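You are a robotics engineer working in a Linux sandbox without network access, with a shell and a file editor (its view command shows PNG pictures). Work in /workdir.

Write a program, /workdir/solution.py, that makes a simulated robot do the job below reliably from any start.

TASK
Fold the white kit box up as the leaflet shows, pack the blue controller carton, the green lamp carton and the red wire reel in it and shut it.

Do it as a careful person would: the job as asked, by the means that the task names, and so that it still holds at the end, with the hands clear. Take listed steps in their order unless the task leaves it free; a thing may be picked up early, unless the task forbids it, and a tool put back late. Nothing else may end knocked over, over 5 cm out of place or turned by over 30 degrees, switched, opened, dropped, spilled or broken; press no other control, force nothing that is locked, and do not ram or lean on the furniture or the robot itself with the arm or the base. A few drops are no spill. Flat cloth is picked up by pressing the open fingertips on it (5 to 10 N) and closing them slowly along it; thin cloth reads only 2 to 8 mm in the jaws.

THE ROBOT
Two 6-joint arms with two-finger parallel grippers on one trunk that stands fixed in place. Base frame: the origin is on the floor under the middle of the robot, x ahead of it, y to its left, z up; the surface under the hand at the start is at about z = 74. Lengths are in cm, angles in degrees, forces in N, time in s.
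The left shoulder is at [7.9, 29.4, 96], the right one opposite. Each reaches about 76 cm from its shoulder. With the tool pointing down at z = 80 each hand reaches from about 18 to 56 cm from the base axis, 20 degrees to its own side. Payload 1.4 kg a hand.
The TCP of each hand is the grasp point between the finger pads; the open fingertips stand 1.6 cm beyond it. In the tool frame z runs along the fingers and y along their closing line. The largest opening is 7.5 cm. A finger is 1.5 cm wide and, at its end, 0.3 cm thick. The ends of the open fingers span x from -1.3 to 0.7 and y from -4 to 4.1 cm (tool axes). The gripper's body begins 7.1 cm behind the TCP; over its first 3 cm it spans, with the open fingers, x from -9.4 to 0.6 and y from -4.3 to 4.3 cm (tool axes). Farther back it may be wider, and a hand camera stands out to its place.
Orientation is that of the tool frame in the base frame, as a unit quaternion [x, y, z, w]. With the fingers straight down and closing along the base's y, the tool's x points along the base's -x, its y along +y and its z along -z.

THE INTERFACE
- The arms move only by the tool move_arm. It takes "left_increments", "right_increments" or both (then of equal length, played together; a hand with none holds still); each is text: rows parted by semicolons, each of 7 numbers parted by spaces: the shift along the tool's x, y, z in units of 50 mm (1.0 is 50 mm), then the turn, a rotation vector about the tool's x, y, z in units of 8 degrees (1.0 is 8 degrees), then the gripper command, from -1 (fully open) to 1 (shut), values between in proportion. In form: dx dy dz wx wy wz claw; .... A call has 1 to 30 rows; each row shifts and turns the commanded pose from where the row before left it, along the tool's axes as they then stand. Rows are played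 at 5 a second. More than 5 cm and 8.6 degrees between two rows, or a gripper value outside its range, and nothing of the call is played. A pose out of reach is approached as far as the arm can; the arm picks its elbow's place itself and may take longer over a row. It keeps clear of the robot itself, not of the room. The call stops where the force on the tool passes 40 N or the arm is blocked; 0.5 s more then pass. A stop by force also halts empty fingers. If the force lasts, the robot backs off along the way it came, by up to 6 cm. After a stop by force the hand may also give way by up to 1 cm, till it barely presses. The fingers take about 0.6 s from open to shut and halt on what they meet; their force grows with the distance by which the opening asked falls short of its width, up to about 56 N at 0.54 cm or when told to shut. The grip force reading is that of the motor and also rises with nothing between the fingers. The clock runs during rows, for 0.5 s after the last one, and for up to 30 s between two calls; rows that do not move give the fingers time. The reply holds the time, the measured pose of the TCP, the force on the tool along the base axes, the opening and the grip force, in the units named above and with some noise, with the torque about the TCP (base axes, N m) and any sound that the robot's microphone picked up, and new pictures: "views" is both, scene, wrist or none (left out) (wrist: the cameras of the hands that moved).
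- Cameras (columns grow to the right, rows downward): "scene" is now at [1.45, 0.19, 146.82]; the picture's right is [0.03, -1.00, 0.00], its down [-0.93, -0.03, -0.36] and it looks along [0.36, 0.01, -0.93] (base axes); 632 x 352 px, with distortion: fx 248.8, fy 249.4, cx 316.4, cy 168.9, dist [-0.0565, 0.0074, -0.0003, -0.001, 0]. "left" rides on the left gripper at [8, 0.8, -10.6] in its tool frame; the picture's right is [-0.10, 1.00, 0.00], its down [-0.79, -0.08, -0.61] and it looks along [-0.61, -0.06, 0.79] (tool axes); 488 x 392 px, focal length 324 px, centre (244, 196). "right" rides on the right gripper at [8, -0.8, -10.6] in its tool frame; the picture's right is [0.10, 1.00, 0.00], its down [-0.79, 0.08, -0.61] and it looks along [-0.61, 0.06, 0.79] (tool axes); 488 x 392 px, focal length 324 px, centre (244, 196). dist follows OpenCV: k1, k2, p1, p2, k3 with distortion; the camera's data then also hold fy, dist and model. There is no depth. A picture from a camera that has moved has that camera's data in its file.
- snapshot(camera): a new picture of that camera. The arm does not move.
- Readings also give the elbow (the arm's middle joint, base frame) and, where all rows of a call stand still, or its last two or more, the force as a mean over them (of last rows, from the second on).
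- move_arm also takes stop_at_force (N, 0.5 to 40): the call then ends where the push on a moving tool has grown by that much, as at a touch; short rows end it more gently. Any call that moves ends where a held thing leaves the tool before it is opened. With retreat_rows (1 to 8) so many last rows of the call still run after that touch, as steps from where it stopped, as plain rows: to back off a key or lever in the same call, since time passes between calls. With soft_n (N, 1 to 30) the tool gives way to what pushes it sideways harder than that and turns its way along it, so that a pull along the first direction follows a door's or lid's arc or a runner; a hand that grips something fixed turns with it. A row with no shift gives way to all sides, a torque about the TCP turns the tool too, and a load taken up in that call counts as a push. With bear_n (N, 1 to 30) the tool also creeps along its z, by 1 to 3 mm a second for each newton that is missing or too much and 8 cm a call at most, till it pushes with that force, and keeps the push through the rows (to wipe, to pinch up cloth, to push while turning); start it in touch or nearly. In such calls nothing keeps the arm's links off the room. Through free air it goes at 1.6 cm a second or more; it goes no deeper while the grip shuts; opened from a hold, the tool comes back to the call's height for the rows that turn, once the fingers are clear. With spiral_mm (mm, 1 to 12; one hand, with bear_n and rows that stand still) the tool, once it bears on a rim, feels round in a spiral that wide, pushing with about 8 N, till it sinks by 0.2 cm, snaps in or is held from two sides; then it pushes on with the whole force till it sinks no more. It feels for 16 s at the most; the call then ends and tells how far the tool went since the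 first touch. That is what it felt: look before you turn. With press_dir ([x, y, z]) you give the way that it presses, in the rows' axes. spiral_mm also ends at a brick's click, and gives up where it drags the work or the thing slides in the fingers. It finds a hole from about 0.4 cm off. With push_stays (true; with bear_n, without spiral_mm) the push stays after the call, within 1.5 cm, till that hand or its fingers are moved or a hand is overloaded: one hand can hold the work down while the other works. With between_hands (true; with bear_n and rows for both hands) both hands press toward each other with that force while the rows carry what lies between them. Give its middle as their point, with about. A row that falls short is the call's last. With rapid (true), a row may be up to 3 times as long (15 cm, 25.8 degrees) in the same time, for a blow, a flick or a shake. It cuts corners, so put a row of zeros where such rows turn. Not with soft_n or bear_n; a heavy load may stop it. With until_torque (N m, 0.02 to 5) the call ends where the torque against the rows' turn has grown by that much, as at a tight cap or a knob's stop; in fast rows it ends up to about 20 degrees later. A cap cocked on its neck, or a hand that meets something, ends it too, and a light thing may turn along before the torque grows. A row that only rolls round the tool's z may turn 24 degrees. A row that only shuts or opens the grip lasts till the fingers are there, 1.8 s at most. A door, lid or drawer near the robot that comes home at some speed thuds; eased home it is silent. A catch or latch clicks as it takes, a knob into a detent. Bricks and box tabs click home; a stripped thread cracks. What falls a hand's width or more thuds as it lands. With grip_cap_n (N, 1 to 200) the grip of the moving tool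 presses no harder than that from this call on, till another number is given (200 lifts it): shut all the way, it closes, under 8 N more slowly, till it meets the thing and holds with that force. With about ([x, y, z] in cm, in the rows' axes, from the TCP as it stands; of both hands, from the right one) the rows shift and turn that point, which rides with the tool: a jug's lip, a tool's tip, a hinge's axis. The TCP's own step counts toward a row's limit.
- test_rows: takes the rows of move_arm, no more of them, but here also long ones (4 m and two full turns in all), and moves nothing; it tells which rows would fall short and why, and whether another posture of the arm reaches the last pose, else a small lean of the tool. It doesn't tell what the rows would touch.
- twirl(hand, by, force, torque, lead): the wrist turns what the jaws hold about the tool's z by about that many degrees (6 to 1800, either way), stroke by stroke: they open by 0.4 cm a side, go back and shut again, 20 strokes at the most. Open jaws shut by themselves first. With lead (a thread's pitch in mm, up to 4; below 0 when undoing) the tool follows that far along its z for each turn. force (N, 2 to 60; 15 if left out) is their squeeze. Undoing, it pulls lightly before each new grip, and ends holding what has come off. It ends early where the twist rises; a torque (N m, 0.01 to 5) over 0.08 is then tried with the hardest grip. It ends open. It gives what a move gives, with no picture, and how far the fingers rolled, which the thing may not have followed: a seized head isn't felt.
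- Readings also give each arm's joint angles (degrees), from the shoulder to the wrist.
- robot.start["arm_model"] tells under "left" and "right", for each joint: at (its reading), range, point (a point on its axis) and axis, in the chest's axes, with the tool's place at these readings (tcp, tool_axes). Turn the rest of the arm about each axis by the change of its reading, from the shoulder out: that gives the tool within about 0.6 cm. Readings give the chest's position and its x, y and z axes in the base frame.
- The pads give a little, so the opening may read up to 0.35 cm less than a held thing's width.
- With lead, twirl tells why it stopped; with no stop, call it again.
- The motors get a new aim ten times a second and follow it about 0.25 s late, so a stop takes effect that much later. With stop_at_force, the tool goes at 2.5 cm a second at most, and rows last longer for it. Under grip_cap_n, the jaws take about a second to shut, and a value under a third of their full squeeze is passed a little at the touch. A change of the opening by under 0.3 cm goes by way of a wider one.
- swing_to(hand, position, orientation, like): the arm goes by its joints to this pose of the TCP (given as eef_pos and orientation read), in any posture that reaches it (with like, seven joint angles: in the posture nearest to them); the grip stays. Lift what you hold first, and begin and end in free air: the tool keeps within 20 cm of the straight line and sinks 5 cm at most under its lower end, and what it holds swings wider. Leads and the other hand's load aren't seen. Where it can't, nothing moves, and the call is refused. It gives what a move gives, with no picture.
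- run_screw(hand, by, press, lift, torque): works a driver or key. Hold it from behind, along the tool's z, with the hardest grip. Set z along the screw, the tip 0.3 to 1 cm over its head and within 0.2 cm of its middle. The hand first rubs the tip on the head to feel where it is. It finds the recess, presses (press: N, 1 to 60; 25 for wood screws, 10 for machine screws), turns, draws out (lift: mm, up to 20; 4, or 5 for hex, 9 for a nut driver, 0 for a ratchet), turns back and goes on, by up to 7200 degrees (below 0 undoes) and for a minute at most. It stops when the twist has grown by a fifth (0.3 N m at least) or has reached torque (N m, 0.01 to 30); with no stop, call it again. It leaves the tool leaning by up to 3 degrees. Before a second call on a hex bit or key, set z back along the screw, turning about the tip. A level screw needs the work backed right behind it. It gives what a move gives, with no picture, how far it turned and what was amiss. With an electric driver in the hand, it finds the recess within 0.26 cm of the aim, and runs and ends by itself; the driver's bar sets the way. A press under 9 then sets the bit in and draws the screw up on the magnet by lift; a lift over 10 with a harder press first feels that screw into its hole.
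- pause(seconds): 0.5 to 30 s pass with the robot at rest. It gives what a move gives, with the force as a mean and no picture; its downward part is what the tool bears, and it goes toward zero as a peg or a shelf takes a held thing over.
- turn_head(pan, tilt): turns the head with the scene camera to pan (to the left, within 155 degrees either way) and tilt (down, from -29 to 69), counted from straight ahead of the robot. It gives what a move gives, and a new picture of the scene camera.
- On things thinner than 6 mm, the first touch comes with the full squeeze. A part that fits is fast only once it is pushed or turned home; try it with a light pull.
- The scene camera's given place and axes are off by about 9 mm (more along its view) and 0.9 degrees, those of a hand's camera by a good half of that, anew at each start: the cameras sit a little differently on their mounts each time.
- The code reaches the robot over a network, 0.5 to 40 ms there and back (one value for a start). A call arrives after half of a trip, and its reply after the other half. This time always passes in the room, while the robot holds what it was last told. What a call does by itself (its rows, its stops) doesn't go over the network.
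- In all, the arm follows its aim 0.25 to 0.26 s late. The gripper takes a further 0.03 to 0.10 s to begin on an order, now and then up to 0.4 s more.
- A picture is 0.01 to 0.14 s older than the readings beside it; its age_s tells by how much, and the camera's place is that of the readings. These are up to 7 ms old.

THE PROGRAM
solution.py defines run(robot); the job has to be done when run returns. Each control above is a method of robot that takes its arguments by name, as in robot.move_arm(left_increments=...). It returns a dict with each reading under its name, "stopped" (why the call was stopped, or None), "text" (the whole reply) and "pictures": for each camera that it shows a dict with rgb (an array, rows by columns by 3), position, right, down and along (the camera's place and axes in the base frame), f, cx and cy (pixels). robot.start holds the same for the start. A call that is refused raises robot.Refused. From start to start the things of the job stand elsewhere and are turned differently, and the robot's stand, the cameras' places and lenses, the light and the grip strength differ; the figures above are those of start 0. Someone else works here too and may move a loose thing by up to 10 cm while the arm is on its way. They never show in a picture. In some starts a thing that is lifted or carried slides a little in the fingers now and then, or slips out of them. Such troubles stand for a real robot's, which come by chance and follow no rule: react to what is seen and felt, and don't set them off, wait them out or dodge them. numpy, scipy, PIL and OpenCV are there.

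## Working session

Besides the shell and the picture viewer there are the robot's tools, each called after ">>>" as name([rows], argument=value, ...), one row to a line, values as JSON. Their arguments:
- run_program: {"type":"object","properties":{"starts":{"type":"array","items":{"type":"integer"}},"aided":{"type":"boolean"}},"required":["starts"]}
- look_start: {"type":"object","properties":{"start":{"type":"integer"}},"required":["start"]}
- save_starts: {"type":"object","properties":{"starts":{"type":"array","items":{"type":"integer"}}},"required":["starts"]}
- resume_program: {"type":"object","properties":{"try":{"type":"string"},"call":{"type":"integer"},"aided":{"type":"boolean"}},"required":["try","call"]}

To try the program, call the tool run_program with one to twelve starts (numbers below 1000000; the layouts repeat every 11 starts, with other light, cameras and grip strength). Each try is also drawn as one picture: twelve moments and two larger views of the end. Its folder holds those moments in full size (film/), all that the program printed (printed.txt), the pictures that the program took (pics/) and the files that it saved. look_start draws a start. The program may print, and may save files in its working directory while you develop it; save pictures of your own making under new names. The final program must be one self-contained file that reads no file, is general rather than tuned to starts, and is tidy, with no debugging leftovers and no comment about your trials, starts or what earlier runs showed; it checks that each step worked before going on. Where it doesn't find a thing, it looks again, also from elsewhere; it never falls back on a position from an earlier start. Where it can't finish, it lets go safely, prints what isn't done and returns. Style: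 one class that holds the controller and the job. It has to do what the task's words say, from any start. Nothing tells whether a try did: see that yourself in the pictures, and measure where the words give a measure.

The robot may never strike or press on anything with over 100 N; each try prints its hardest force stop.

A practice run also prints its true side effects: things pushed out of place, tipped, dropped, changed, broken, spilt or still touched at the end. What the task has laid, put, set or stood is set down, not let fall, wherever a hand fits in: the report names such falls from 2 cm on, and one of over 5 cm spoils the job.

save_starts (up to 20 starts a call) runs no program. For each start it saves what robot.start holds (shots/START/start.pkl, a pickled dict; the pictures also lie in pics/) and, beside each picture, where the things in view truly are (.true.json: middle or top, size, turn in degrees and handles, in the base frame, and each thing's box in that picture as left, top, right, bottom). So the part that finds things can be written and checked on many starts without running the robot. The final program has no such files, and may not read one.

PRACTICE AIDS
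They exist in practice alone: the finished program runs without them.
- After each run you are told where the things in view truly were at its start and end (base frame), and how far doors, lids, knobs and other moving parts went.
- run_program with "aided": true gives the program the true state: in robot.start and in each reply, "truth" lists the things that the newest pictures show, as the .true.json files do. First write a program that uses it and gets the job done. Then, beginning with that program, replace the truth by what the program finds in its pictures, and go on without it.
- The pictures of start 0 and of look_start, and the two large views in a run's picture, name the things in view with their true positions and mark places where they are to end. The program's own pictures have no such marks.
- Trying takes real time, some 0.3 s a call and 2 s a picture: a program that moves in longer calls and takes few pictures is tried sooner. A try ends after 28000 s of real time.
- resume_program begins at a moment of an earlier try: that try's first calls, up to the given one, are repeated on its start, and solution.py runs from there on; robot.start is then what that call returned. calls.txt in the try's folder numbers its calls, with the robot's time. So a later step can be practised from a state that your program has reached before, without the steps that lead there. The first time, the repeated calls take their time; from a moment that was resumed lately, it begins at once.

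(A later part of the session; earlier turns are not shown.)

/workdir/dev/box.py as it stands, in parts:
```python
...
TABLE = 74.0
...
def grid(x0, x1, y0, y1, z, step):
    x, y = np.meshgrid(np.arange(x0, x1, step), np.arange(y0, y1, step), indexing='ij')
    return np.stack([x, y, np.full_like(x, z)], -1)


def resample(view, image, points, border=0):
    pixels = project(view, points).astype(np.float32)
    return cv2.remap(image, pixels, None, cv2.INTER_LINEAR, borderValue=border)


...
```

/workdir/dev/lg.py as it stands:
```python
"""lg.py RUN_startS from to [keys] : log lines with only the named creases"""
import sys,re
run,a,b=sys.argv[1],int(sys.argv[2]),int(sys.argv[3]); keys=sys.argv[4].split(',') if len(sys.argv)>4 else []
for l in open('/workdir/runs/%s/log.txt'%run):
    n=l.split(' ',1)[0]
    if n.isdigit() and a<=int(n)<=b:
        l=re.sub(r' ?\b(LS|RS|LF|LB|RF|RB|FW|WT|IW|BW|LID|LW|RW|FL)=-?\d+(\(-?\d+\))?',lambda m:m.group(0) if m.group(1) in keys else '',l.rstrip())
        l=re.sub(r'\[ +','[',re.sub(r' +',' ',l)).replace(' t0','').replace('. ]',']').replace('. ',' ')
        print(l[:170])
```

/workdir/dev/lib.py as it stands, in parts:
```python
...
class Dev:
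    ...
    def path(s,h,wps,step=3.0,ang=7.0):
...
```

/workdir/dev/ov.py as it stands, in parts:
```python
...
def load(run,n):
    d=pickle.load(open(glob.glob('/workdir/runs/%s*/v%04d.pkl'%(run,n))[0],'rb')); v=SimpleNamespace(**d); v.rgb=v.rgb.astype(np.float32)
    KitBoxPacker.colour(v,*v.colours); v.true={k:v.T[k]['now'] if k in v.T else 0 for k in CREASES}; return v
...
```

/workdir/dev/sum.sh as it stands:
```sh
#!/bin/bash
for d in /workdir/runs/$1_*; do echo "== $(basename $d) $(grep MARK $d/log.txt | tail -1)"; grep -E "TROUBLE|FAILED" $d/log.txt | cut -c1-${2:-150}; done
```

```bash
cd /workdir; dev/sum.sh 072; for d in runs/072_*; do echo == $d; grep -E '  !' $d/log.txt | grep -v "click" | cut -c1-100 | grep -v "held thing" ; done
```

```text
== 072_start13 620 MARK 7 fold the flap clock 999.0 real 801
676 TROUBLE the left hand was stopped: stopped in row 2 (left hand): the force on the tool passed its limit at 52 N (the readings are from after the s
694 TROUBLE a hand was stopped on its way: stopped in row 13 (left hand): the force on the tool passed its limit at 43 N (the readings are from after 
712 TROUBLE the left hand was stopped: stopped in row 2 (left hand): the force on the tool passed its limit at 58 N (the readings are from after the s
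730 TROUBLE the left hand was stopped: stopped in row 2 (left hand): the force on the tool passed its limit at 51 N (the readings are from after the s
747 TROUBLE a hand was stopped on its way: stopped in row 13 (left hand): the force on the tool passed its limit at 47 N (the readings are from after 
753 FAILED Trouble("a hand was stopped on its way: stopped in row 13 (left hand): the force on the tool passed  [('fold_up', 1356), ('overbend', 1332)
== 072_start19 925 MARK 13 shut the lid clock 1484.0 real 1182
101 TROUBLE the right hand cannot reach [ 51. -44.  84.] ['clear_table', 'park', 'retire', 'travel', 'route', 'plan']
110 TROUBLE the blank does not slide ['station', 'line_up', 'slide']
== 072_start3 904 MARK 13 shut the lid clock 1451.2 real 1116
== 072_start4 
65 TROUBLE a hand was stopped on its way: stopped in row 8 (right hand): the arm was blocked (forearm on something outside); the commanded pose is now
84 TROUBLE a hand was stopped on its way: stopped in row 8 (right hand): the arm was blocked (forearm on something outside); the commanded pose is now
88 TROUBLE a hand was stopped on its way: stopped in row 8 (right hand): the arm was blocked (forearm on something outside); the commanded pose is now
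92 TROUBLE a hand was stopped on its way: stopped in row 8 (right hand): the arm was blocked (forearm on something outside); the commanded pose is now
96 TROUBLE a hand was stopped on its way: stopped in row 7 (right hand): the arm was blocked (forearm on something outside); the commanded pose is now
98 FAILED Trouble('a hand was stopped on its way: stopped in row 7 (right hand): the arm was blocked (forearm  [('logged', 56), ('clear_table', 1124),
== 072_start5 
80 TROUBLE a hand was stopped on its way: stopped in row 8 (right hand): the arm was blocked (forearm on something outside); the commanded pose is now
84 TROUBLE a hand was stopped on its way: stopped in row 8 (right hand): the arm was blocked (forearm on something outside); the commanded pose is now
88 TROUBLE a hand was stopped on its way: stopped in row 8 (right hand): the arm was blocked (forearm on something outside); the commanded pose is now
92 TROUBLE a hand was stopped on its way: stopped in row 8 (right hand): the arm was blocked (forearm on something outside); the commanded pose is now
96 TROUBLE a hand was stopped on its way: stopped in row 8 (right hand): the arm was blocked (forearm on something outside); the commanded pose is now
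98 FAILED Trouble('a hand was stopped on its way: stopped in row 8 (right hand): the arm was blocked (forearm  [('logged', 56), ('clear_table', 1124),
== 072_start6 446 MARK 5 fold the back ears clock 731.6 real 562
536 TROUBLE the right hand was stopped: out of reach ['fold_front', 'lift_off', 'go']
573 TROUBLE the right hand was stopped: out of reach ['fold_front', 'lift_off', 'go']
606 TROUBLE the left hand was stopped: out of reach ['fold_front', 'roll_over', 'insist']
643 TROUBLE the right hand was stopped: out of reach ['fold_front', 'lift_off', 'go']
700 TROUBLE the tabs have not clicked into the floor ['fold_front', 'latch']
703 FAILED Trouble('the tabs have not clicked into the floor') [('persist', 588), ('logged', 56), ('fold_front', 1540), ('latch', 1513)]
== runs/072_start13
178   ! stopped in row 1 (left hand): the force on the tool passed its limit at 40 N (the readings a
676   ! stopped in row 2 (left hand): the force on the tool passed its limit at 52 N (the readings a
694   ! stopped in row 13 (left hand): the force on the tool passed its limit at 43 N (the readings 
712   ! stopped in row 2 (left hand): the force on the tool passed its limit at 58 N (the readings a
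730   ! left hand out of reach, approached as far as the arm can: row 1 (row 1: the arm would meet t
730   ! stopped in row 2 (left hand): the force on the tool passed its limit at 51 N (the readings a
747   ! stopped in row 13 (left hand): the force on the tool passed its limit at 47 N (the readings 
== runs/072_start19
110   ! stopped in row 23 (left hand): the force on the tool passed its limit at 40 N (the readings 
200   ! stopped in row 1 (left hand): the force on the tool passed its limit at 40 N (the readings a
== runs/072_start3
== runs/072_start4
65   ! the right forearm leant on something, up to 47 N
65   ! hardest press of base, trunk or arm so far: 41 N
65   ! stopped in row 8 (right hand): the arm was blocked (forearm on something outside); the comman
66   ! the right forearm leant on something, up to 10 N
66   ! hardest press of base, trunk or arm so far: 41 N
67   ! the right forearm leant on something, up to 8 N
67   ! hardest press of base, trunk or arm so far: 41 N
69   ! hardest press of base, trunk or arm so far: 41 N
70   ! hardest press of base, trunk or arm so far: 41 N
72   ! hardest press of base, trunk or arm so far: 41 N
73   ! hardest press of base, trunk or arm so far: 41 N
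74   ! hardest press of base, trunk or arm so far: 41 N
75   ! hardest press of base, trunk or arm so far: 41 N
76   ! hardest press of base, trunk or arm so far: 41 N
77   ! hardest press of base, trunk or arm so far: 41 N
78   ! hardest press of base, trunk or arm so far: 41 N
79   ! hardest press of base, trunk or arm so far: 41 N
80   ! hardest press of base, trunk or arm so far: 41 N
82   ! hardest press of base, trunk or arm so far: 41 N
84   ! the right forearm leant on something, up to 43 N
84   ! hardest press of base, trunk or arm so far: 42 N
84   ! stopped in row 8 (right hand): the arm was blocked (forearm on something outside); the comman
85   ! the right forearm leant on something, up to 9 N
85   ! hardest press of base, trunk or arm so far: 42 N
86   ! the right forearm leant on something, up to 8 N
86   ! hardest press of base, trunk or arm so far: 42 N
88   ! the right forearm leant on something, up to 39 N
88   ! hardest press of base, trunk or arm so far: 42 N
88   ! stopped in row 8 (right hand): the arm was blocked (forearm on something outside); the comman
89   ! the right forearm leant on something, up to 5 N
89   ! hardest press of base, trunk or arm so far: 42 N
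90   ! the right forearm leant on something, up to 4 N
90   ! hardest press of base, trunk or arm so far: 42 N
92   ! the right forearm leant on something, up to 42 N
92   ! hardest press of base, trunk or arm so far: 42 N
92   ! stopped in row 8 (right hand): the arm was blocked (forearm on something outside); the comman
93   ! the right forearm leant on something, up to 7 N
93   ! hardest press of base, trunk or arm so far: 42 N
94   ! the right forearm leant on something, up to 6 N
94   ! hardest press of base, trunk or arm so far: 42 N
96   ! the right forearm leant on something, up to 26 N
96   ! hardest press of base, trunk or arm so far: 42 N
96   ! stopped in row 7 (right hand): the arm was blocked (forearm on something outside); the comman
97   ! hardest press of base, trunk or arm so far: 42 N
98   ! hardest press of base, trunk or arm so far: 42 N
== runs/072_start5
80   ! the right forearm leant on something, up to 35 N
80   ! stopped in row 8 (right hand): the arm was blocked (forearm on something outside); the comman
84   ! the right forearm leant on something, up to 34 N
84   ! hardest press of base, trunk or arm so far: 32 N
84   ! stopped in row 8 (right hand): the arm was blocked (forearm on something outside); the comman
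85   ! the right forearm leant on something, up to 5 N
85   ! hardest press of base, trunk or arm so far: 32 N
86   ! hardest press of base, trunk or arm so far: 32 N
88   ! the right forearm leant on something, up to 49 N
88   ! hardest press of base, trunk or arm so far: 39 N
88   ! stopped in row 8 (right hand): the arm was blocked (forearm on something outside); the comman
89   ! the right forearm leant on something, up to 9 N
89   ! hardest press of base, trunk or arm so far: 39 N
90   ! the right forearm leant on something, up to 7 N
90   ! hardest press of base, trunk or arm so far: 39 N
92   ! the right forearm leant on something, up to 44 N
92   ! hardest press of base, trunk or arm so far: 39 N
92   ! stopped in row 8 (right hand): the arm was blocked (forearm on something outside); the comman
93   ! the right forearm leant on something, up to 6 N
93   ! hardest press of base, trunk or arm so far: 39 N
94   ! the right forearm leant on something, up to 5 N
94   ! hardest press of base, trunk or arm so far: 39 N
96   ! the right forearm leant on something, up to 44 N
96   ! hardest press of base, trunk or arm so far: 39 N
96   ! stopped in row 8 (right hand): the arm was blocked (forearm on something outside); the comman
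97   ! the right forearm leant on something, up to 8 N
97   ! hardest press of base, trunk or arm so far: 39 N
98   ! the right forearm leant on something, up to 7 N
98   ! hardest press of base, trunk or arm so far: 39 N
== runs/072_start6
183   ! stopped in row 1 (left hand): the force on the tool passed its limit at 40 N (the readings a
261   ! stopped in row 1 (right hand): the force on the tool passed its limit at 40 N (the readings 
536   ! right hand out of reach, approached as far as the arm can: row 5 (row 5: the arm would meet 
570   ! left hand out of reach, approached as far as the arm can: row 1 (row 1: the arm would meet t
573   ! right hand out of reach, approached as far as the arm can: row 2 (row 2: the arm would meet 
605   ! stopped in row 1 (left hand): the arm was blocked (arm near the other arm); the commanded po
606   ! left hand out of reach, approached as far as the arm can: row 1 (row 1: the arm would meet t
643   ! right hand out of reach, approached as far as the arm can: row 8 (row 8: the arm would meet 
```

```bash
cd /workdir; python3 dev/lg.py 072_start4 0 70 | grep -v hardest | grep -E "item|survey|TROUBLE|locate|calibrated" | cut -c1-140; python3 dev/lg.py 072_start5 0 80 | grep -E "item|survey|TROUBLE|calibrated" | cut -c1-140; ls runs/072_start4/pics | head -40; cat dev/sheet.py | head -30; ls shots
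```

```text
1 survey/travel B42.6,12.9,-117
2 prepare/survey B42.6,12.9,-117
3 survey box [42.1 13.4 -117] err [-0.5 0.5 -0] edge 25.0 leaflet 76.5
48 calibrated box [42.5 13.3 -116.6] err [-0.1 0.4 0.4] 15 tips [2, 2] 57s [-0.4 -0 0.5 1.4 -1 1.7] [0.4 -0.1 0.3 -3.2 0.6 0.3]
49 item blue s [46.9 44 12.6] err [-0.1 0.5 -2.4]
49 item gree s [42.6 -17.7 84.3] err [0.1 0.5 -0.7]
49 item red s [56.4 -14.2 0] err [-0.2 0.6 0]
52 item gree r [42.5 -18 85.1] err [-0 0.2 0.1]
62 item gree r [32.9 -38.1 1.3] err [0.1 0 1.3]
64 item blue s [46.9 44 12.6] err [-0.1 0.5 -2.4]
64 item gree s None
64 item red s [56.4 -14.2 0] err [-0.2 0.6 0]
65 locate/travel B42.6,12.9,-117
65 TROUBLE a hand was stopped on its way: stopped in row 8 (right hand): the arm was blocked (forearm on something outside); the commanded p
68 item blue s [46.7 44 11.3] err [-0.3 0.5 -3.7]
68 item gree s [32.9 -37.4 2] err [0.1 0.7 2]
68 item red s [56.4 -14.2 0] err [-0.2 0.6 0]
1 survey/travel B43.0,6.1,-113
2 prepare/survey B43.0,6.1,-113
3 survey box [43.2 7.2 -112.7] err [0.2 1.1 0.3] edge 21.0 leaflet 74.5
48 calibrated box [42.8 6.3 -112.9] err [-0.2 0.2 0.1] 15 tips [2, 2] 57s [0.4 0.3 0.3 -0.2 0.7 1.9] [1.2 0.3 0.6 0.5 3.1 -5.1]
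49 item blue s [37.6 39.4 74.8] err [0.2 0.5 3.8]
49 item gree s [31.5 -10.1 171.3] err [-0.2 0.2 3.3]
49 item red s [45.7 -22.2 0] err [-0.4 0.4 0]
52 item red r [45.8 -22.5 0] err [-0.3 0.1 0]
62 item red r [32.9 -38.1 0] err [-0.4 0.1 0]
64 item blue s [37.6 39.4 74.7] err [0.2 0.5 3.7]
64 item gree s [31.5 -10.1 -8.7] err [-0.2 0.2 3.3]
64 item red s [32.9 -37.5 0] err [-0.4 0.7 0]
67 item gree r [31.7 -10.2 -12.3] err [-0 0.1 -0.3]
77 item gree r [42.7 -38 1.1] err [-0.2 -0 1.1]
79 item blue s [37.6 39.4 74.7] err [0.2 0.5 3.7]
79 item gree s None
79 item red s [32.9 -37.5 0] err [-0.4 0.7 0]
80 TROUBLE a hand was stopped on its way: stopped in row 8 (right hand): the arm was blocked (forearm on something outside); the commanded p
000_left.json
000_left.png
000_right.json
000_right.png
000_scene.json
000_scene.png
002_scene.json
002_scene.png
003_scene.json
003_scene.png
004_scene.json
004_scene.png
007_left.json
007_left.png
011_left.json
011_left.png
015_left.json
015_left.png
019_left.json
019_left.png
023_left.json
023_left.png
027_left.json
027_left.png
030_left.json
030_left.png
036_right.json
036_right.png
039_right.json
039_right.png
043_right.json
043_right.png
047_right.json
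047_right.png
051_right.json
051_right.png
055_right.json
055_right.png
058_right.json
058_right.png
import sys,glob,cv2,numpy as np,os
# usage: sheet.py pattern cols scale [flip] ; latest run unless RUN env
run=os.environ.get('RUN') or sorted(glob.glob('/workdir/runs/*'))[-1]
if not run.startswith('/'): run=glob.glob('/workdir/runs/'+run+'*')[0]
fs=[]
for pat in sys.argv[1].split(','): fs+=sorted(glob.glob(run+'/'+pat))
cols=int(sys.argv[2]); sc=float(sys.argv[3]); opt=sys.argv[4:] 
ims=[]
for f in fs:
    im=cv2.imread(f)
    if 'flip' in opt and 'scene' not in f: im=im[::-1,::-1].copy()
    for o in opt:
        if o.startswith('crop=') and ('scene' in f or 'film' in f): a=list(map(int,o[5:].split(','))); im=im[a[1]:a[3],a[0]:a[2]]
        if o.startswith('g='): im=(255*(im/255.)**float(o[2:])).astype(np.uint8)
    s=sc
    if ims and 'scene' in f: s=ims[0].shape[0]/im.shape[0]
    im=cv2.resize(im,None,fx=s,fy=s,interpolation=cv2.INTER_CUBIC)
    cv2.putText(im,os.path.basename(f)[:-4],(3,14),0,0.5,(0,255,255),1); ims.append(im)
H=max(i.shape[0] for i in ims);W=max(i.shape[1] for i in ims)
out=np.zeros((H*((len(ims)+cols-1)//cols),W*cols,3),np.uint8)
for k,im in enumerate(ims): out[k//cols*H:k//cols*H+im.shape[0],k%cols*W:k%cols*W+im.shape[1]]=im
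cv2.imwrite('/workdir/tmp/a.png',out)
0
1
10
2
3
4
5
6
7
8
9
```

View /workdir/runs/072_start4/film.png

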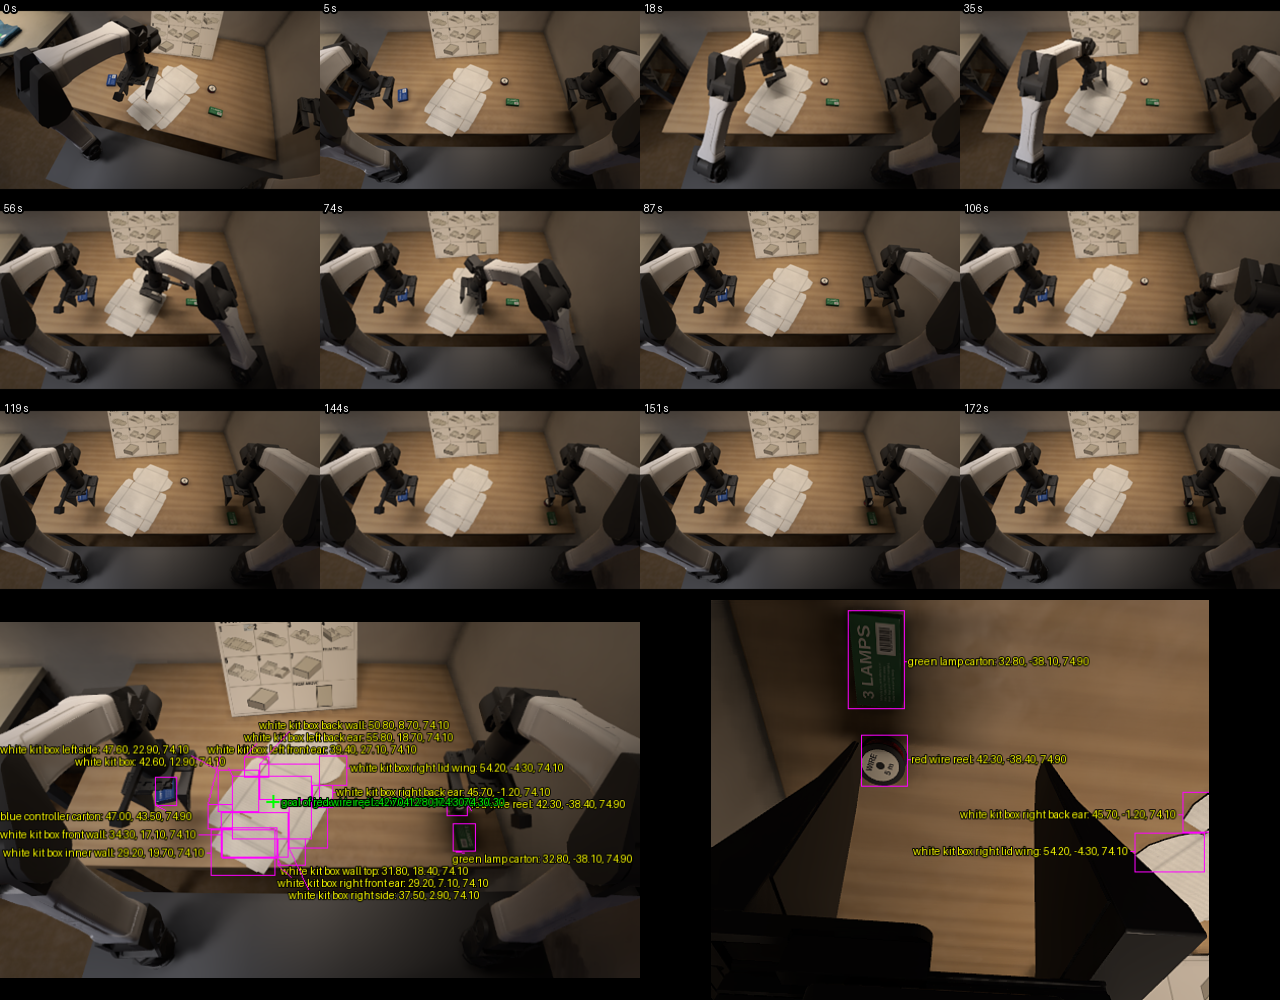

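```bash
cd /workdir; cat > dev/top.py <<'EOF'
import sys,pickle,glob; sys.path.insert(0,'dev')
from box import *
ims=[]
for run in ['066_start0','071_start1','072_start13','072_start3','072_start4','072_start5','072_start6','071_start7','072_start19','071_start9','071_start10']:
    f=sorted(glob.glob('runs/%s/v*.pkl'%run))[0]; v=SimpleNamespace(**pickle.load(open(f,'rb')))
    g=grid(5,95,-85,85,TABLE,0.4)[::-1,::-1]
    im=np.ascontiguousarray(resample(v,v.rgb,g)[...,::-1]); im=(255*(im/255.)**0.7).astype(np.uint8)
    for y in (-60,-50,-40,40,50,60): c=int((85-y)/0.4); cv2.line(im,(c,0),(c,40),(0,255,255),1); cv2.putText(im,str(abs(y)),(c-8,52),0,0.35,(0,255,255))
    cv2.putText(im,run[4:],(3,220),0,0.5,(0,255,255)); ims.append(im)
ims.append(ims[0]*0)
cv2.imwrite('tmp/a.png',np.vstack([np.hstack(ims[k:k+3]) for k in range(0,12,3)]))
EOF
python3 dev/top.py
```

```text
(no output)
```

View /workdir/tmp/a.png

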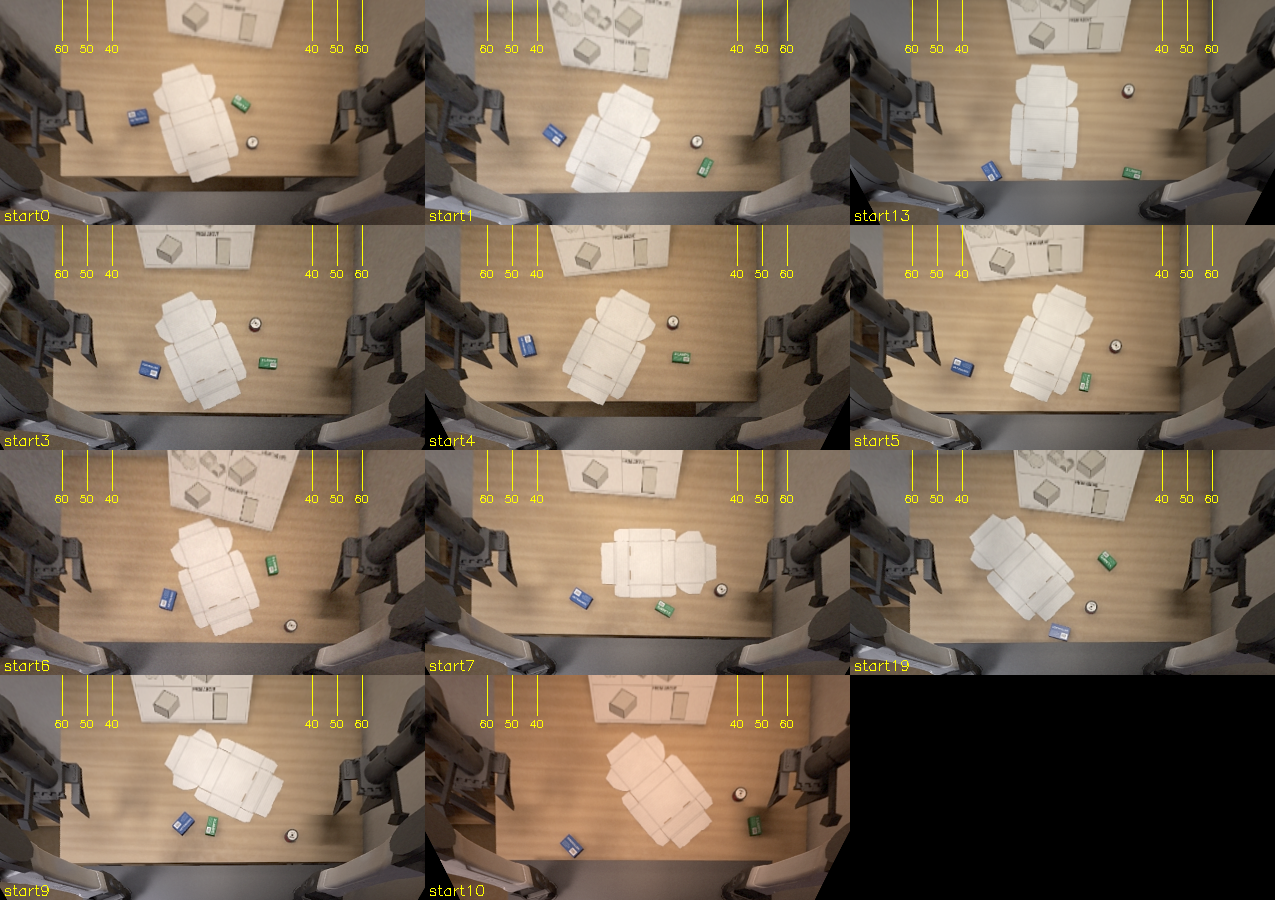

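```bash
cd /workdir; grep -E "^(8[0-9]) " runs/072_start4/calls.txt | cut -c1-200 | head -5; ls runs/072_start4 | grep -v "^v0"; python3 - <<'EOF'
import json,glob
for r in ('072_start4','072_start5'):
    pass
EOF
python3 dev/lg.py 072_start6 528 545 FW,WT,IW | cut -c1-170; grep -E "^(536|570|573|606|643) +!" runs/072_start6/log.txt | cut -c1-260
```

```text
80 141.1 s pause
81 141.1 s snapshot
82 143.9 s move_arm
83 143.9 s snapshot
84 146.5 s move_arm
calls.txt
film
film.png
log.txt
pics
printed.txt
solution.py
528 ! stopped in row 1 (left hand): the held thing left the tool; the commanded pose is now the measured one
528 roll_over/insist l[-0 -5.5 2.8] F[-2 2 1] w3.1 FW=88 WT=62 IW=81 B37.5,2.3,-180
529 roll_over/insist l[0.1 -5.5 2.5] F[-2 0 2] w2.8 r[0.2 0.5 -0.1] F[0 3 22] w0.0 FW=88 WT=67 IW=82 B37.5,2.3,-180
530 roll_over/insist l[0 -5.8 2.4] F[-1 0 5] w2.3 FW=89 WT=67 IW=87 B37.5,2.3,-180
531 ! stopped in row 1 (left hand): the held thing left the tool; the commanded pose is now the measured one
531 roll_over/insist l[0.1 -6.1 2.2] F[-1 -1 1] w1.6 FW=89 WT=70 IW=98 B37.5,2.3,-180
532 roll_over/insist l[0 -6.1 1.9] F[3 -2 4] w1.7 r[0.1 0.6 -0.1] F[5 5 21] w0.0 FW=89 WT=73 IW=95 B37.5,2.3,-180
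533 roll_over/insist l[0.1 -6.4 1.9] F[-4 0 12] w0.9 FW=90 WT=69 IW=111 B37.5,2.3,-180
534 roll_over/grip l[0.1 -6.4 1.7] F[4 -3 5] w0.9 FW=90 WT=71 IW=109 B37.5,2.3,-180
535 roll_over/grip l[0.1 -6.4 1.7] F[0 -1 6] w0.9 FW=90 WT=71 IW=109 B37.5,2.3,-180
536 ! right hand out of reach, approached as far as the arm can: row 5 (row 5: the arm would meet the other arm; short by 0.5 cm and 1.0 degrees)
536 fold_front/lift_off r[0.1 0.5 0.2] F[-3 -2 3] w0.0 FW=90 WT=71 IW=109 B37.5,2.3,-180
536 TROUBLE the right hand was stopped: out of reach ['fold_front', 'lift_off', 'go']
536 <lambda> r[0.1 0.5 0.2] F[-3 -2 3] w0.0 FW=90 WT=71 IW=109 B37.5,2.3,-180
537 back_off/withdraw l[0.1 -6.4 1.8] F[0 -1 -2] w2.4 FW=90 WT=70 IW=109 B37.5,2.3,-180
538 back_off/withdraw l[-0.2 -6.3 9.5] F[-1 0 -1] w2.4 FW=52 WT=45 IW=64 B37.5,2.3,-180
539 back_off/withdraw r[0.1 0.5 0.3] F[-3 -1 1] w0.0 FW=52 WT=45 IW=63 B37.5,2.3,-180
540 back_off/withdraw r[-0.1 4.7 6.7] F[-3 -1 -2] w0.0 FW=52 WT=45 IW=63 B37.5,2.2,-180
541 retire/travel FW=52 WT=45 IW=63 B37.5,2.2,-180
542 retire/travel FW=52 WT=45 IW=63 B37.5,2.2,-180
543 look 0.85 box [36.8 1.9 -180.2] err [-0.7 -0.3 -0.2] FW=49(52) WT=48(45) IW=64
544 retire/travel FW=52 WT=45 IW=63 B37.5,2.2,-180
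545 approach/travel r[0.1 2 8.4] F[1 -1 1] w0.0 FW=52 WT=45 IW=63 B37.5,2.2,-180
536   ! right hand out of reach, approached as far as the arm can: row 5 (row 5: the arm would meet the other arm; short by 0.5 cm and 1.0 degrees)
570   ! left hand out of reach, approached as far as the arm can: row 1 (row 1: the arm would meet the other arm; short by 0.4 cm and 1.0 degrees)
573   ! right hand out of reach, approached as far as the arm can: row 2 (row 2: the arm would meet the other arm; short by 0.4 cm and 0.0 degrees)
606   ! left hand out of reach, approached as far as the arm can: row 1 (row 1: the arm would meet the other arm; short by 0.4 cm and 0.0 degrees)
643   ! right hand out of reach, approached as far as the arm can: row 8 (row 8: the arm would meet the other arm; short by 0.4 cm and 1.0 degrees)
```

```bash
cd /workdir; python3 dev/lg.py 072_start13 640 700 RW,FL | cut -c1-170 | grep -v pinch
```

```text
641 look l 0.68 box [47.3 0.1 -268.2] err [1.5 0.4 -0.2] FL=67(62)
665 look l 0.69 box [47.6 0.1 -267.6] err [1.5 0.5 0.4] FL=67(62) RW=17
666 retire/travel RW=17 FL=62 B46.1,-0.4,92
667 approach/travel r[-2.3 18.3 8.2] F[0 0 2] w0.0 RW=17 FL=62 B46.1,-0.4,92
670 look r 0.73 box [47.6 -0 -267.8] err [1.5 0.4 0.2] FL=68(62) RW=17
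671 hold/settle r[-1.5 18.2 0.9] F[-1 1 1] w0.0 RW=17 FL=62 B46.1,-0.4,92
672 hold/settle r[-1 17.9 1.2] F[0 0 -1] w0.0 RW=17 FL=62 B46.1,-0.4,92
673 hold/press r[-1 18.3 0.1] F[-4 -1 12] w0.0 RW=17 FL=62 B46.1,-0.2,92
674 hold/press r[-1 18.3 -0] F[-7 -2 24] w0.0 RW=17 FL=62 B46.0,-0.1,92
675 slip_under/travel l[14.1 20.3 2.5] F[9 -11 16] w0.0 RW=17 FL=62 B46.0,-0.1,92
676 ! stopped in row 2 (left hand): the force on the tool passed its limit at 52 N (the readings are from after the stop) (hand on the robot's body); the commanded pose i
676 slip_under/settle l[13.7 20.3 2.5] F[0 -5 5] w0.0 RW=17 FL=62 B46.0,-0.1,92
676 TROUBLE the left hand was stopped: stopped in row 2 (left hand): the force on the tool passed its limit at 52 N (the readings are from after the stop) (hand on the ro
676 <lambda> l[13.7 20.3 2.5] F[0 -5 5] w0.0 RW=17 FL=62 B46.0,-0.1,92
677 back_off/withdraw l[13.8 20.2 2.6] F[-2 -7 1] w0.0 RW=17 FL=62 B46.0,-0.1,92
678 back_off/withdraw l[19.3 20 7.9] F[0 0 -1] w0.0 RW=17 FL=62 B46.0,-0.1,92
679 back_off/withdraw r[-0.8 18.2 0.3] F[0 -3 -1] w0.0 RW=17 FL=62 B46.0,-0.1,92
680 back_off/withdraw r[-4.4 18 7] F[0 1 -2] w0.0 RW=17 FL=62 B46.0,-0.1,92
681 retire/travel RW=17 FL=62 B46.0,-0.1,92
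682 retire/travel RW=17 FL=62 B46.0,-0.1,92
683 look 0.71 box [47.6 0.3 -267.7] err [1.6 0.4 0.3] FL=68(62) RW=18
684 retire/travel RW=17 FL=62 B46.0,-0.1,92
685 approach/travel r[-2.2 18 8.7] F[0 0 2] w0.0 RW=17 FL=62 B46.0,-0.1,92
688 look r 0.71 box [47.5 0.3 -267.7] err [1.5 0.4 0.3] FL=68(62) RW=18
689 hold/settle r[-1.4 18.1 1.3] F[-1 1 1] w0.0 RW=17 FL=62 B46.0,-0.1,92
690 hold/settle r[-1 18 1.4] F[-2 2 1] w0.0 RW=17 FL=62 B46.0,-0.1,92
691 hold/press r[-1.1 18.2 0.2] F[-2 0 8] w0.0 RW=17 FL=62 B46.0,-0.1,92
692 hold/press r[-1.3 18.3 -0] F[-5 -1 23] w0.0 RW=17 FL=62 B46.0,0.0,92
693 hold/press r[-1.3 18.3 -0.1] F[-8 -1 28] w0.0 RW=17 FL=62 B46.0,0.0,92
694 ! stopped in row 13 (left hand): the force on the tool passed its limit at 43 N (the readings are from after the stop) (hand on the robot's body); the commanded pose 
694 slip_under/travel l[14.3 20.6 2.4] F[0 -3 -1] w0.0 RW=17 FL=62 B46.0,0.0,92
694 TROUBLE a hand was stopped on its way: stopped in row 13 (left hand): the force on the tool passed its limit at 43 N (the readings are from after the stop) (hand on t
694 <lambda> l[14.3 20.6 2.4] F[0 -3 -1] w0.0 RW=17 FL=62 B46.0,0.0,92
695 back_off/withdraw l[14.5 21.1 2.8] F[1 -2 -1] w0.0 RW=17 FL=62 B46.0,0.0,92
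696 back_off/withdraw l[19.5 20 8.5] F[0 -1 -1] w0.0 RW=17 FL=62 B46.0,0.0,92
697 back_off/withdraw r[-1 18.2 0.3] F[0 0 1] w0.0 RW=17 FL=62 B46.0,0.0,92
698 back_off/withdraw r[-4.6 18 6.8] F[0 0 -2] w0.0 RW=17 FL=62 B46.0,0.0,92
699 retire/travel RW=17 FL=62 B46.0,0.0,92
700 retire/travel RW=17 FL=62 B46.0,0.0,92
```

```bash
cd /workdir; python3 dev/lg.py 072_start6 652 703 FW,WT,IW | cut -c1-130; for d in runs/07[012]_*; do echo $(basename $d) $(awk '/MARK 7/{f=1} /MARK 9/{f=0} f' $d/log.txt | grep "overbend/slip_under" | grep -oE "B[-0-9.,]+" | tr '\n' ' ') $(awk '/MARK 7/{f=1} /MARK 9/{f=0} f' $d/log.txt | grep look | tail -1| grep -oE "box \[[^]]*\] err \[[^]]*\]"); done
```

```text
652 approach/travel r[0.5 2.1 8] F[3 2 0] w0.0 FW=52 WT=45 IW=66 B37.7,2.1,180
655 look r 0.74 box [37.1 1.8 -180.8] err [-0.6 -0.3 -0.8] FW=50 WT=48 IW=66
656 hold/settle r[0.6 1.5 1] F[0 1 1] w0.0 FW=52 WT=45 IW=66 B37.7,2.1,180
657 hold/settle r[-0 0.6 1.2] F[3 2 2] w0.0 FW=52 WT=45 IW=66 B37.7,2.1,180
658 hold/press r[0.3 0.9 0.1] F[2 5 12] w0.0 FW=52 WT=45 IW=66 B37.7,2.1,180
659 hold/press r[0.3 0.9 -0.1] F[5 6 25] w0.0 FW=52 WT=45 IW=66 B37.7,2.1,180
660 roll_over/travel l[0.2 -18.8 13.1] F[2 0 1] w7.5 FW=52 WT=45 IW=66 B37.7,2.1,180
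661 roll_over/settle l[0.2 -12.8 9.2] F[1 0 1] w7.5 FW=52 WT=45 IW=66 B37.7,2.1,180
662 roll_over/settle l[0.1 -12.6 9] F[3 1 1] w7.5 FW=52 WT=45 IW=66 B37.8,2.1,180
663 fold_front/roll_over l[-0 -3.9 6.8] F[-3 -5 -1] w7.5 FW=90 WT=45 IW=66 B37.8,2.1,180
664 fold_front/roll_over l[-0 -4.8 6] F[2 -6 3] w5.0 FW=90 WT=45 IW=66 B37.8,2.1,180
665 roll_over/insist l[-0.1 -4.8 5.3] F[0 -4 2] w5.0 FW=90 WT=45 IW=66 B37.8,2.1,180
666 roll_over/insist l[-0.1 -4.6 5] F[1 -4 0] w4.8 FW=90 WT=45 IW=66 B37.8,2.1,180
667 roll_over/insist l[-0.2 -4.6 4.7] F[1 -2 -1] w4.6 FW=90 WT=45 IW=66 B37.8,2.1,180
668 roll_over/insist l[-0.2 -4.6 4.4] F[4 -4 3] w4.5 FW=90 WT=45 IW=66 B37.8,2.1,180
669 roll_over/insist l[-0.2 -4.7 3.9] F[4 -5 2] w4.3 FW=90 WT=45 IW=66 B37.8,2.1,180
670 roll_over/insist l[-0.2 -5 3.3] F[4 -2 1] w4.6 FW=80 WT=21 IW=99 B37.8,2.1,180
671 roll_over/insist l[-0.2 -5 3.1] F[3 -2 6] w4.4 FW=83 WT=8 IW=114 B37.8,2.1,180
672 roll_over/insist l[-0.2 -5 2.9] F[1 1 6] w4.2 FW=85 WT=2 IW=123 B37.8,2.1,-180
673 roll_over/insist l[-0.2 -5 2.7] F[2 -1 6] w4.1 FW=85 IW=125 B37.8,2.1,-180
674 roll_over/insist l[-0.3 -5.2 2.1] F[-3 1 1] w3.7 FW=88 WT=6 IW=131 B37.8,2.1,-180
675 roll_over/insist l[-0.2 -6.1 1.7] F[-2 0 3] w1.5 FW=90 WT=48 IW=121 B37.8,2.1,-180
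676 roll_over/insist l[-0.2 -6.4 1.6] F[-1 0 4] w1.0 FW=90 WT=54 IW=122 B37.8,2.1,-180
677 roll_over/grip l[-0.2 -6.4 1.6] F[-4 2 3] w0.8 FW=90 WT=58 IW=121 B37.8,2.1,-180
678 roll_over/grip l[-0.1 -6.4 1.5] F[-1 0 3] w0.8 FW=90 WT=58 IW=121 B37.8,2.1,-180
679 fold_front/lift_off r[0.5 1 0.4] F[-2 -3 0] w0.0 FW=90 WT=59 IW=120 B37.8,2.1,-180
680 fold_front/lift_off r[0.5 2.5 5.9] F[0 0 -1] w0.0 FW=90 WT=59 IW=120 B37.8,2.1,-180 t1
681 retire/travel FW=90 WT=59 IW=120 B37.8,2.1,-180 t1
682 latch/insist l[-0 -6.5 1.3] F[1 -1 24] w0.8 FW=90 WT=60 IW=120 B37.8,2.1,-180 t1
683 latch/insist l[0 -6.5 1.3] F[0 -3 24] w0.8 FW=90 WT=60 IW=119 B37.8,2.1,-180
684 latch/insist l[0 -6.4 1.3] F[0 -8 23] w0.9 FW=90 WT=63 IW=117 B37.8,2.1,-180
685 latch/insist l[-0.1 -5.9 1.2] F[0 -7 24] w1.0 FW=90 WT=64 IW=116 B37.8,1.5,179
686 latch/insist l[-0 -6 1.2] F[0 -8 24] w1.2 FW=90 WT=65 IW=115 B37.8,1.5,179
687 latch/insist l[-0 -6.1 1.2] F[1 -8 25] w1.4 FW=90 WT=66 IW=114 B37.8,1.4,179
688 latch/insist l[0 -6.2 1.2] F[0 -8 24] w1.7 FW=90 WT=67 IW=113 B37.8,1.4,179
689 latch/insist l[-0.1 -6 1.1] F[-1 -1 21] w1.1 FW=90 WT=62 IW=117 B37.8,1.4,179
690 latch/insist l[-0.2 -6.1 1] F[0 1 19] w0.8 FW=90 WT=62 IW=118 B37.8,1.4,179 t3
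691 latch/insist l[-0.1 -5.8 1] F[1 -3 18] w0.9 FW=90 WT=63 IW=117 B37.8,1.4,179
692 latch/insist l[-0.2 -5.5 1] F[2 -7 19] w1.0 FW=90 WT=64 IW=116 B37.9,1.1,179
693 latch/insist l[-0.3 -4.9 1] F[1 -7 20] w1.0 FW=90 WT=65 IW=115 B38.0,0.4,179
694 latch/insist l[-0.2 -5 0.9] F[1 -8 23] w1.3 FW=90 WT=66 IW=114 B38.0,0.4,179
695 latch/insist l[-0.3 -5.1 0.9] F[-3 -3 22] w1.6 FW=90 WT=67 IW=113 B38.0,0.4,179
696 latch/insist l[-0.2 -5.2 0.9] F[0 -8 23] w1.8 FW=91 WT=68 IW=112 B38.0,0.4,179
697 latch/insist l[-0 -6.6 1.4] F[-4 1 -2] w0.8 FW=90 WT=60 IW=120 B37.8,2.2,180 t2
698 latch/grip l[-0 -6.6 1.4] F[2 0 1] w2.6 FW=88 WT=50 IW=107 B37.8,3.0,180
699 fold_front/latch l[-0.3 -6.5 5.8] F[1 0 -2] w2.6 FW=88 WT=49 IW=106 B38.0,3.1,180 t7
700 fold_front/latch l[-0.7 -6.5 12.3] F[-1 1 -1] w2.6 FW=88 WT=48 IW=105 B38.4,3.7,180 t18
700 TROUBLE the tabs have not clicked into the floor ['fold_front', 'latch']
700 <lambda> l[-0.7 -6.5 12.3] F[-1 1 -1] w2.6 FW=88 WT=48 IW=105 B38.4,3.7,180 t18
701 back_off/withdraw l[-0.5 -7.1 12.6] F[-1 2 0] w2.6 FW=88 WT=48 IW=105 B38.2,4.3,180 t19
702 back_off/withdraw FW=88 WT=48 IW=104 B38.5,5.2,-180 t27
703 retire/travel FW=87 WT=47 IW=103 B32.3,28.2,-179 t24
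703 FAILED Trouble('the tabs have not clicked into the floor') [('persist', 588), ('logged', 56), ('fold_front', 1540), ('latch', 
070_start0 B49.1,0.2,93 B49.2,0.3,92 box [ 48.4 0.2 -268. ] err [-0.7 -0.2 -0. ]
071_start1 B48.9,-1.6,92 B49.0,-1.5,91 box [ 47.5 -0.3 -268.2] err [-1.4 1.1 0.8]
071_start10 B48.6,-0.5,91 B48.7,-0.5,90 box [ 48.3 -0.3 -269.5] err [-0.2 0.1 0.5]
071_start7 B48.1,0.4,94 B48.2,0.2,93 box [ 48.1 -0.1 -267.2] err [ 0. -0.3 -0.2]
071_start9 B48.3,-0.4,92 B48.4,-0.5,91 box [ 48. -0.3 -269.3] err [-0.3 0.1 -0.3]
072_start13 box [ 47.5 0.6 -268. ] err [ 1.5 0.4 -0. ]
072_start19 B48.1,0.1,93 B48.2,0.2,93 box [ 47.4 0.5 -267.3] err [-0.5 0.1 0.7]
072_start3 B48.5,-0.1,93 B48.6,0.0,93 box [ 48. -0.5 -268. ] err [-0.5 -0.6 0. ]
072_start4
072_start5
072_start6
```

```bash
cd /workdir; python3 dev/lg.py 072_start6 556 680 FW,WT,IW,LF,RF,LS,RS | grep -E "roll_over" | grep -v "travel\|settle" | sed -E 's/ r\[[^]]*\] F\[[^]]*\] w0.0//; s/ B3.*//; s/roll_over\///' | cut -c1-120 | awk 'NR<=12 || (NR>=17 && NR<=28) || NR>=50'
```

```text
556 fold_front/roll_over l[0.2 -3.9 6.8] F[2 -6 0] w7.5 LS=88 RS=88 LF=90 RF=90 FW=90 WT=45 IW=63
557 fold_front/roll_over l[0.1 -4.8 6.1] F[1 -6 3] w5.0 LS=88 RS=88 LF=90 RF=91 FW=90 WT=45 IW=63
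558 insist l[0.1 -4.9 5.4] F[1 -4 3] w5.0 LS=88 RS=88 LF=90 RF=90 FW=90 WT=45 IW=63
559 insist l[0.1 -4.7 5] F[0 -5 0] w4.8 LS=88 RS=88 LF=90 RF=90 FW=90 WT=45 IW=63
560 insist l[-0 -4.6 4.7] F[1 -4 0] w4.5 LS=88 RS=88 LF=90 RF=90 FW=90 WT=45 IW=63
561 insist l[-0 -4.6 4.5] F[2 -5 2] w4.5 LS=88 RS=88 LF=90 RF=90 FW=90 WT=45 IW=63
562 insist l[-0 -4.7 3.9] F[2 -5 3] w4.3 LS=88 RS=88 LF=90 RF=90 FW=90 WT=46 IW=63
563 insist l[-0 -4.8 3.4] F[3 -5 2] w4.1 LS=88 RS=88 LF=90 RF=90 FW=90 WT=50 IW=69
564 insist l[-0 -5 3.] F[1 -3 2] w3.6 LS=88 RS=88 LF=90 RF=90 FW=89 WT=54 IW=77
565 insist l[0 -5.3 2.6] F[2 -4 2] w3.2 LS=88 RS=88 LF=89 RF=89 FW=88 WT=59 IW=82
566 insist l[0 -5.5 2.4] F[2 -2 2] w2.7 LS=88 RS=88 LF=90 RF=90 FW=90 WT=62 IW=87
567 insist l[0.1 -5.8 2.2] F[0 -1 4] w2.2 LS=87 RS=88 LF=91 RF=90 FW=90 WT=66 IW=92
572 grip l[0 -6.5 1.6] F[0 0 1] w0.8 LS=88 RS=88 LF=90 RF=90 FW=90 WT=70 IW=110
593 fold_front/roll_over l[0 -3.9 6.7] F[0 -7 -1] w7.5 LS=86 RS=88 LF=92 RF=91 FW=90 WT=45 IW=65
594 fold_front/roll_over l[-0 -4.9 6] F[1 -5 3] w5.0 LS=86 RS=88 LF=92 RF=92 FW=90 WT=45 IW=65
595 insist l[-0 -4.9 5.3] F[1 -6 4] w5.0 LS=86 RS=88 LF=92 RF=92 FW=90 WT=45 IW=65
596 insist l[-0 -4.7 4.9] F[0 -6 1] w4.8 LS=86 RS=88 LF=92 RF=92 FW=90 WT=45 IW=65
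597 insist l[-0.2 -4.5 4.8] F[3 -4 0] w5.1 LS=86 RS=88 LF=90 RF=90 FW=89 WT=45 IW=65
598 insist l[-0.1 -4.6 4.4] F[3 -5 2] w4.5 LS=86 RS=88 LF=92 RF=91 FW=90 WT=45 IW=65
599 insist l[-0.2 -4.7 3.9] F[2 -5 2] w4.3 LS=86 RS=88 LF=92 RF=90 FW=90 WT=45 IW=65
600 insist l[-0.1 -4.8 3.5] F[3 -5 4] w4.0 LS=86 RS=88 LF=92 RF=90 FW=90 WT=49 IW=69
601 insist l[-0.1 -5 3] F[3 -3 3] w4.0 LS=86 RS=88 LF=89 RF=90 FW=87 WT=52 IW=76
602 insist l[-0.2 -5.2 2.7] F[2 -4 3] w3.3 LS=86 RS=88 LF=93 RF=90 FW=90 WT=56 IW=83
603 insist l[-0.1 -5.5 2.6] F[3 -4 4] w2.8 LS=86 RS=88 LF=92 RF=90 FW=90 WT=56 IW=90
642 grip l[0 -6.4 1.4] F[1 -2 2] w0.8 LS=88 RS=88 LF=90 RF=90 FW=90 WT=70 IW=110
663 fold_front/roll_over l[-0 -3.9 6.8] F[-3 -5 -1] w7.5 LS=87 RS=88 LF=91 RF=91 FW=90 WT=45 IW=66
664 fold_front/roll_over l[-0 -4.8 6] F[2 -6 3] w5.0 LS=87 RS=88 LF=91 RF=91 FW=90 WT=45 IW=66
665 insist l[-0.1 -4.8 5.3] F[0 -4 2] w5.0 LS=86 RS=88 LF=91 RF=91 FW=90 WT=45 IW=66
666 insist l[-0.1 -4.6 5] F[1 -4 0] w4.8 LS=86 RS=88 LF=91 RF=91 FW=90 WT=45 IW=66
667 insist l[-0.2 -4.6 4.7] F[1 -2 -1] w4.6 LS=86 RS=88 LF=91 RF=90 FW=90 WT=45 IW=66
668 insist l[-0.2 -4.6 4.4] F[4 -4 3] w4.5 LS=86 RS=88 LF=92 RF=90 FW=90 WT=45 IW=66
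669 insist l[-0.2 -4.7 3.9] F[4 -5 2] w4.3 LS=86 RS=88 LF=92 RF=90 FW=90 WT=45 IW=66
670 insist l[-0.2 -5 3.3] F[4 -2 1] w4.6 LS=86 RS=88 LF=88 RF=89 FW=80 WT=21 IW=99
671 insist l[-0.2 -5 3.1] F[3 -2 6] w4.4 LS=87 RS=88 LF=89 RF=89 FW=83 WT=8 IW=114
672 insist l[-0.2 -5 2.9] F[1 1 6] w4.2 LS=88 RS=88 LF=89 RF=89 FW=85 WT=2 IW=123
673 insist l[-0.2 -5 2.7] F[2 -1 6] w4.1 LS=88 RS=88 LF=89 RF=89 FW=85 IW=125
674 insist l[-0.3 -5.2 2.1] F[-3 1 1] w3.7 LS=89 RS=89 LF=89 RF=89 FW=88 WT=6 IW=131
675 insist l[-0.2 -6.1 1.7] F[-2 0 3] w1.5 LS=89 RS=89 LF=90 RF=90 FW=90 WT=48 IW=121
676 insist l[-0.2 -6.4 1.6] F[-1 0 4] w1.0 LS=89 RS=89 LF=90 RF=90 FW=90 WT=54 IW=122
677 grip l[-0.2 -6.4 1.6] F[-4 2 3] w0.8 LS=89 RS=89 LF=90 RF=90 FW=90 WT=58 IW=121
678 grip l[-0.1 -6.4 1.5] F[-1 0 3] w0.8 LS=89 RS=89 LF=90 RF=90 FW=90 WT=58 IW=121
```

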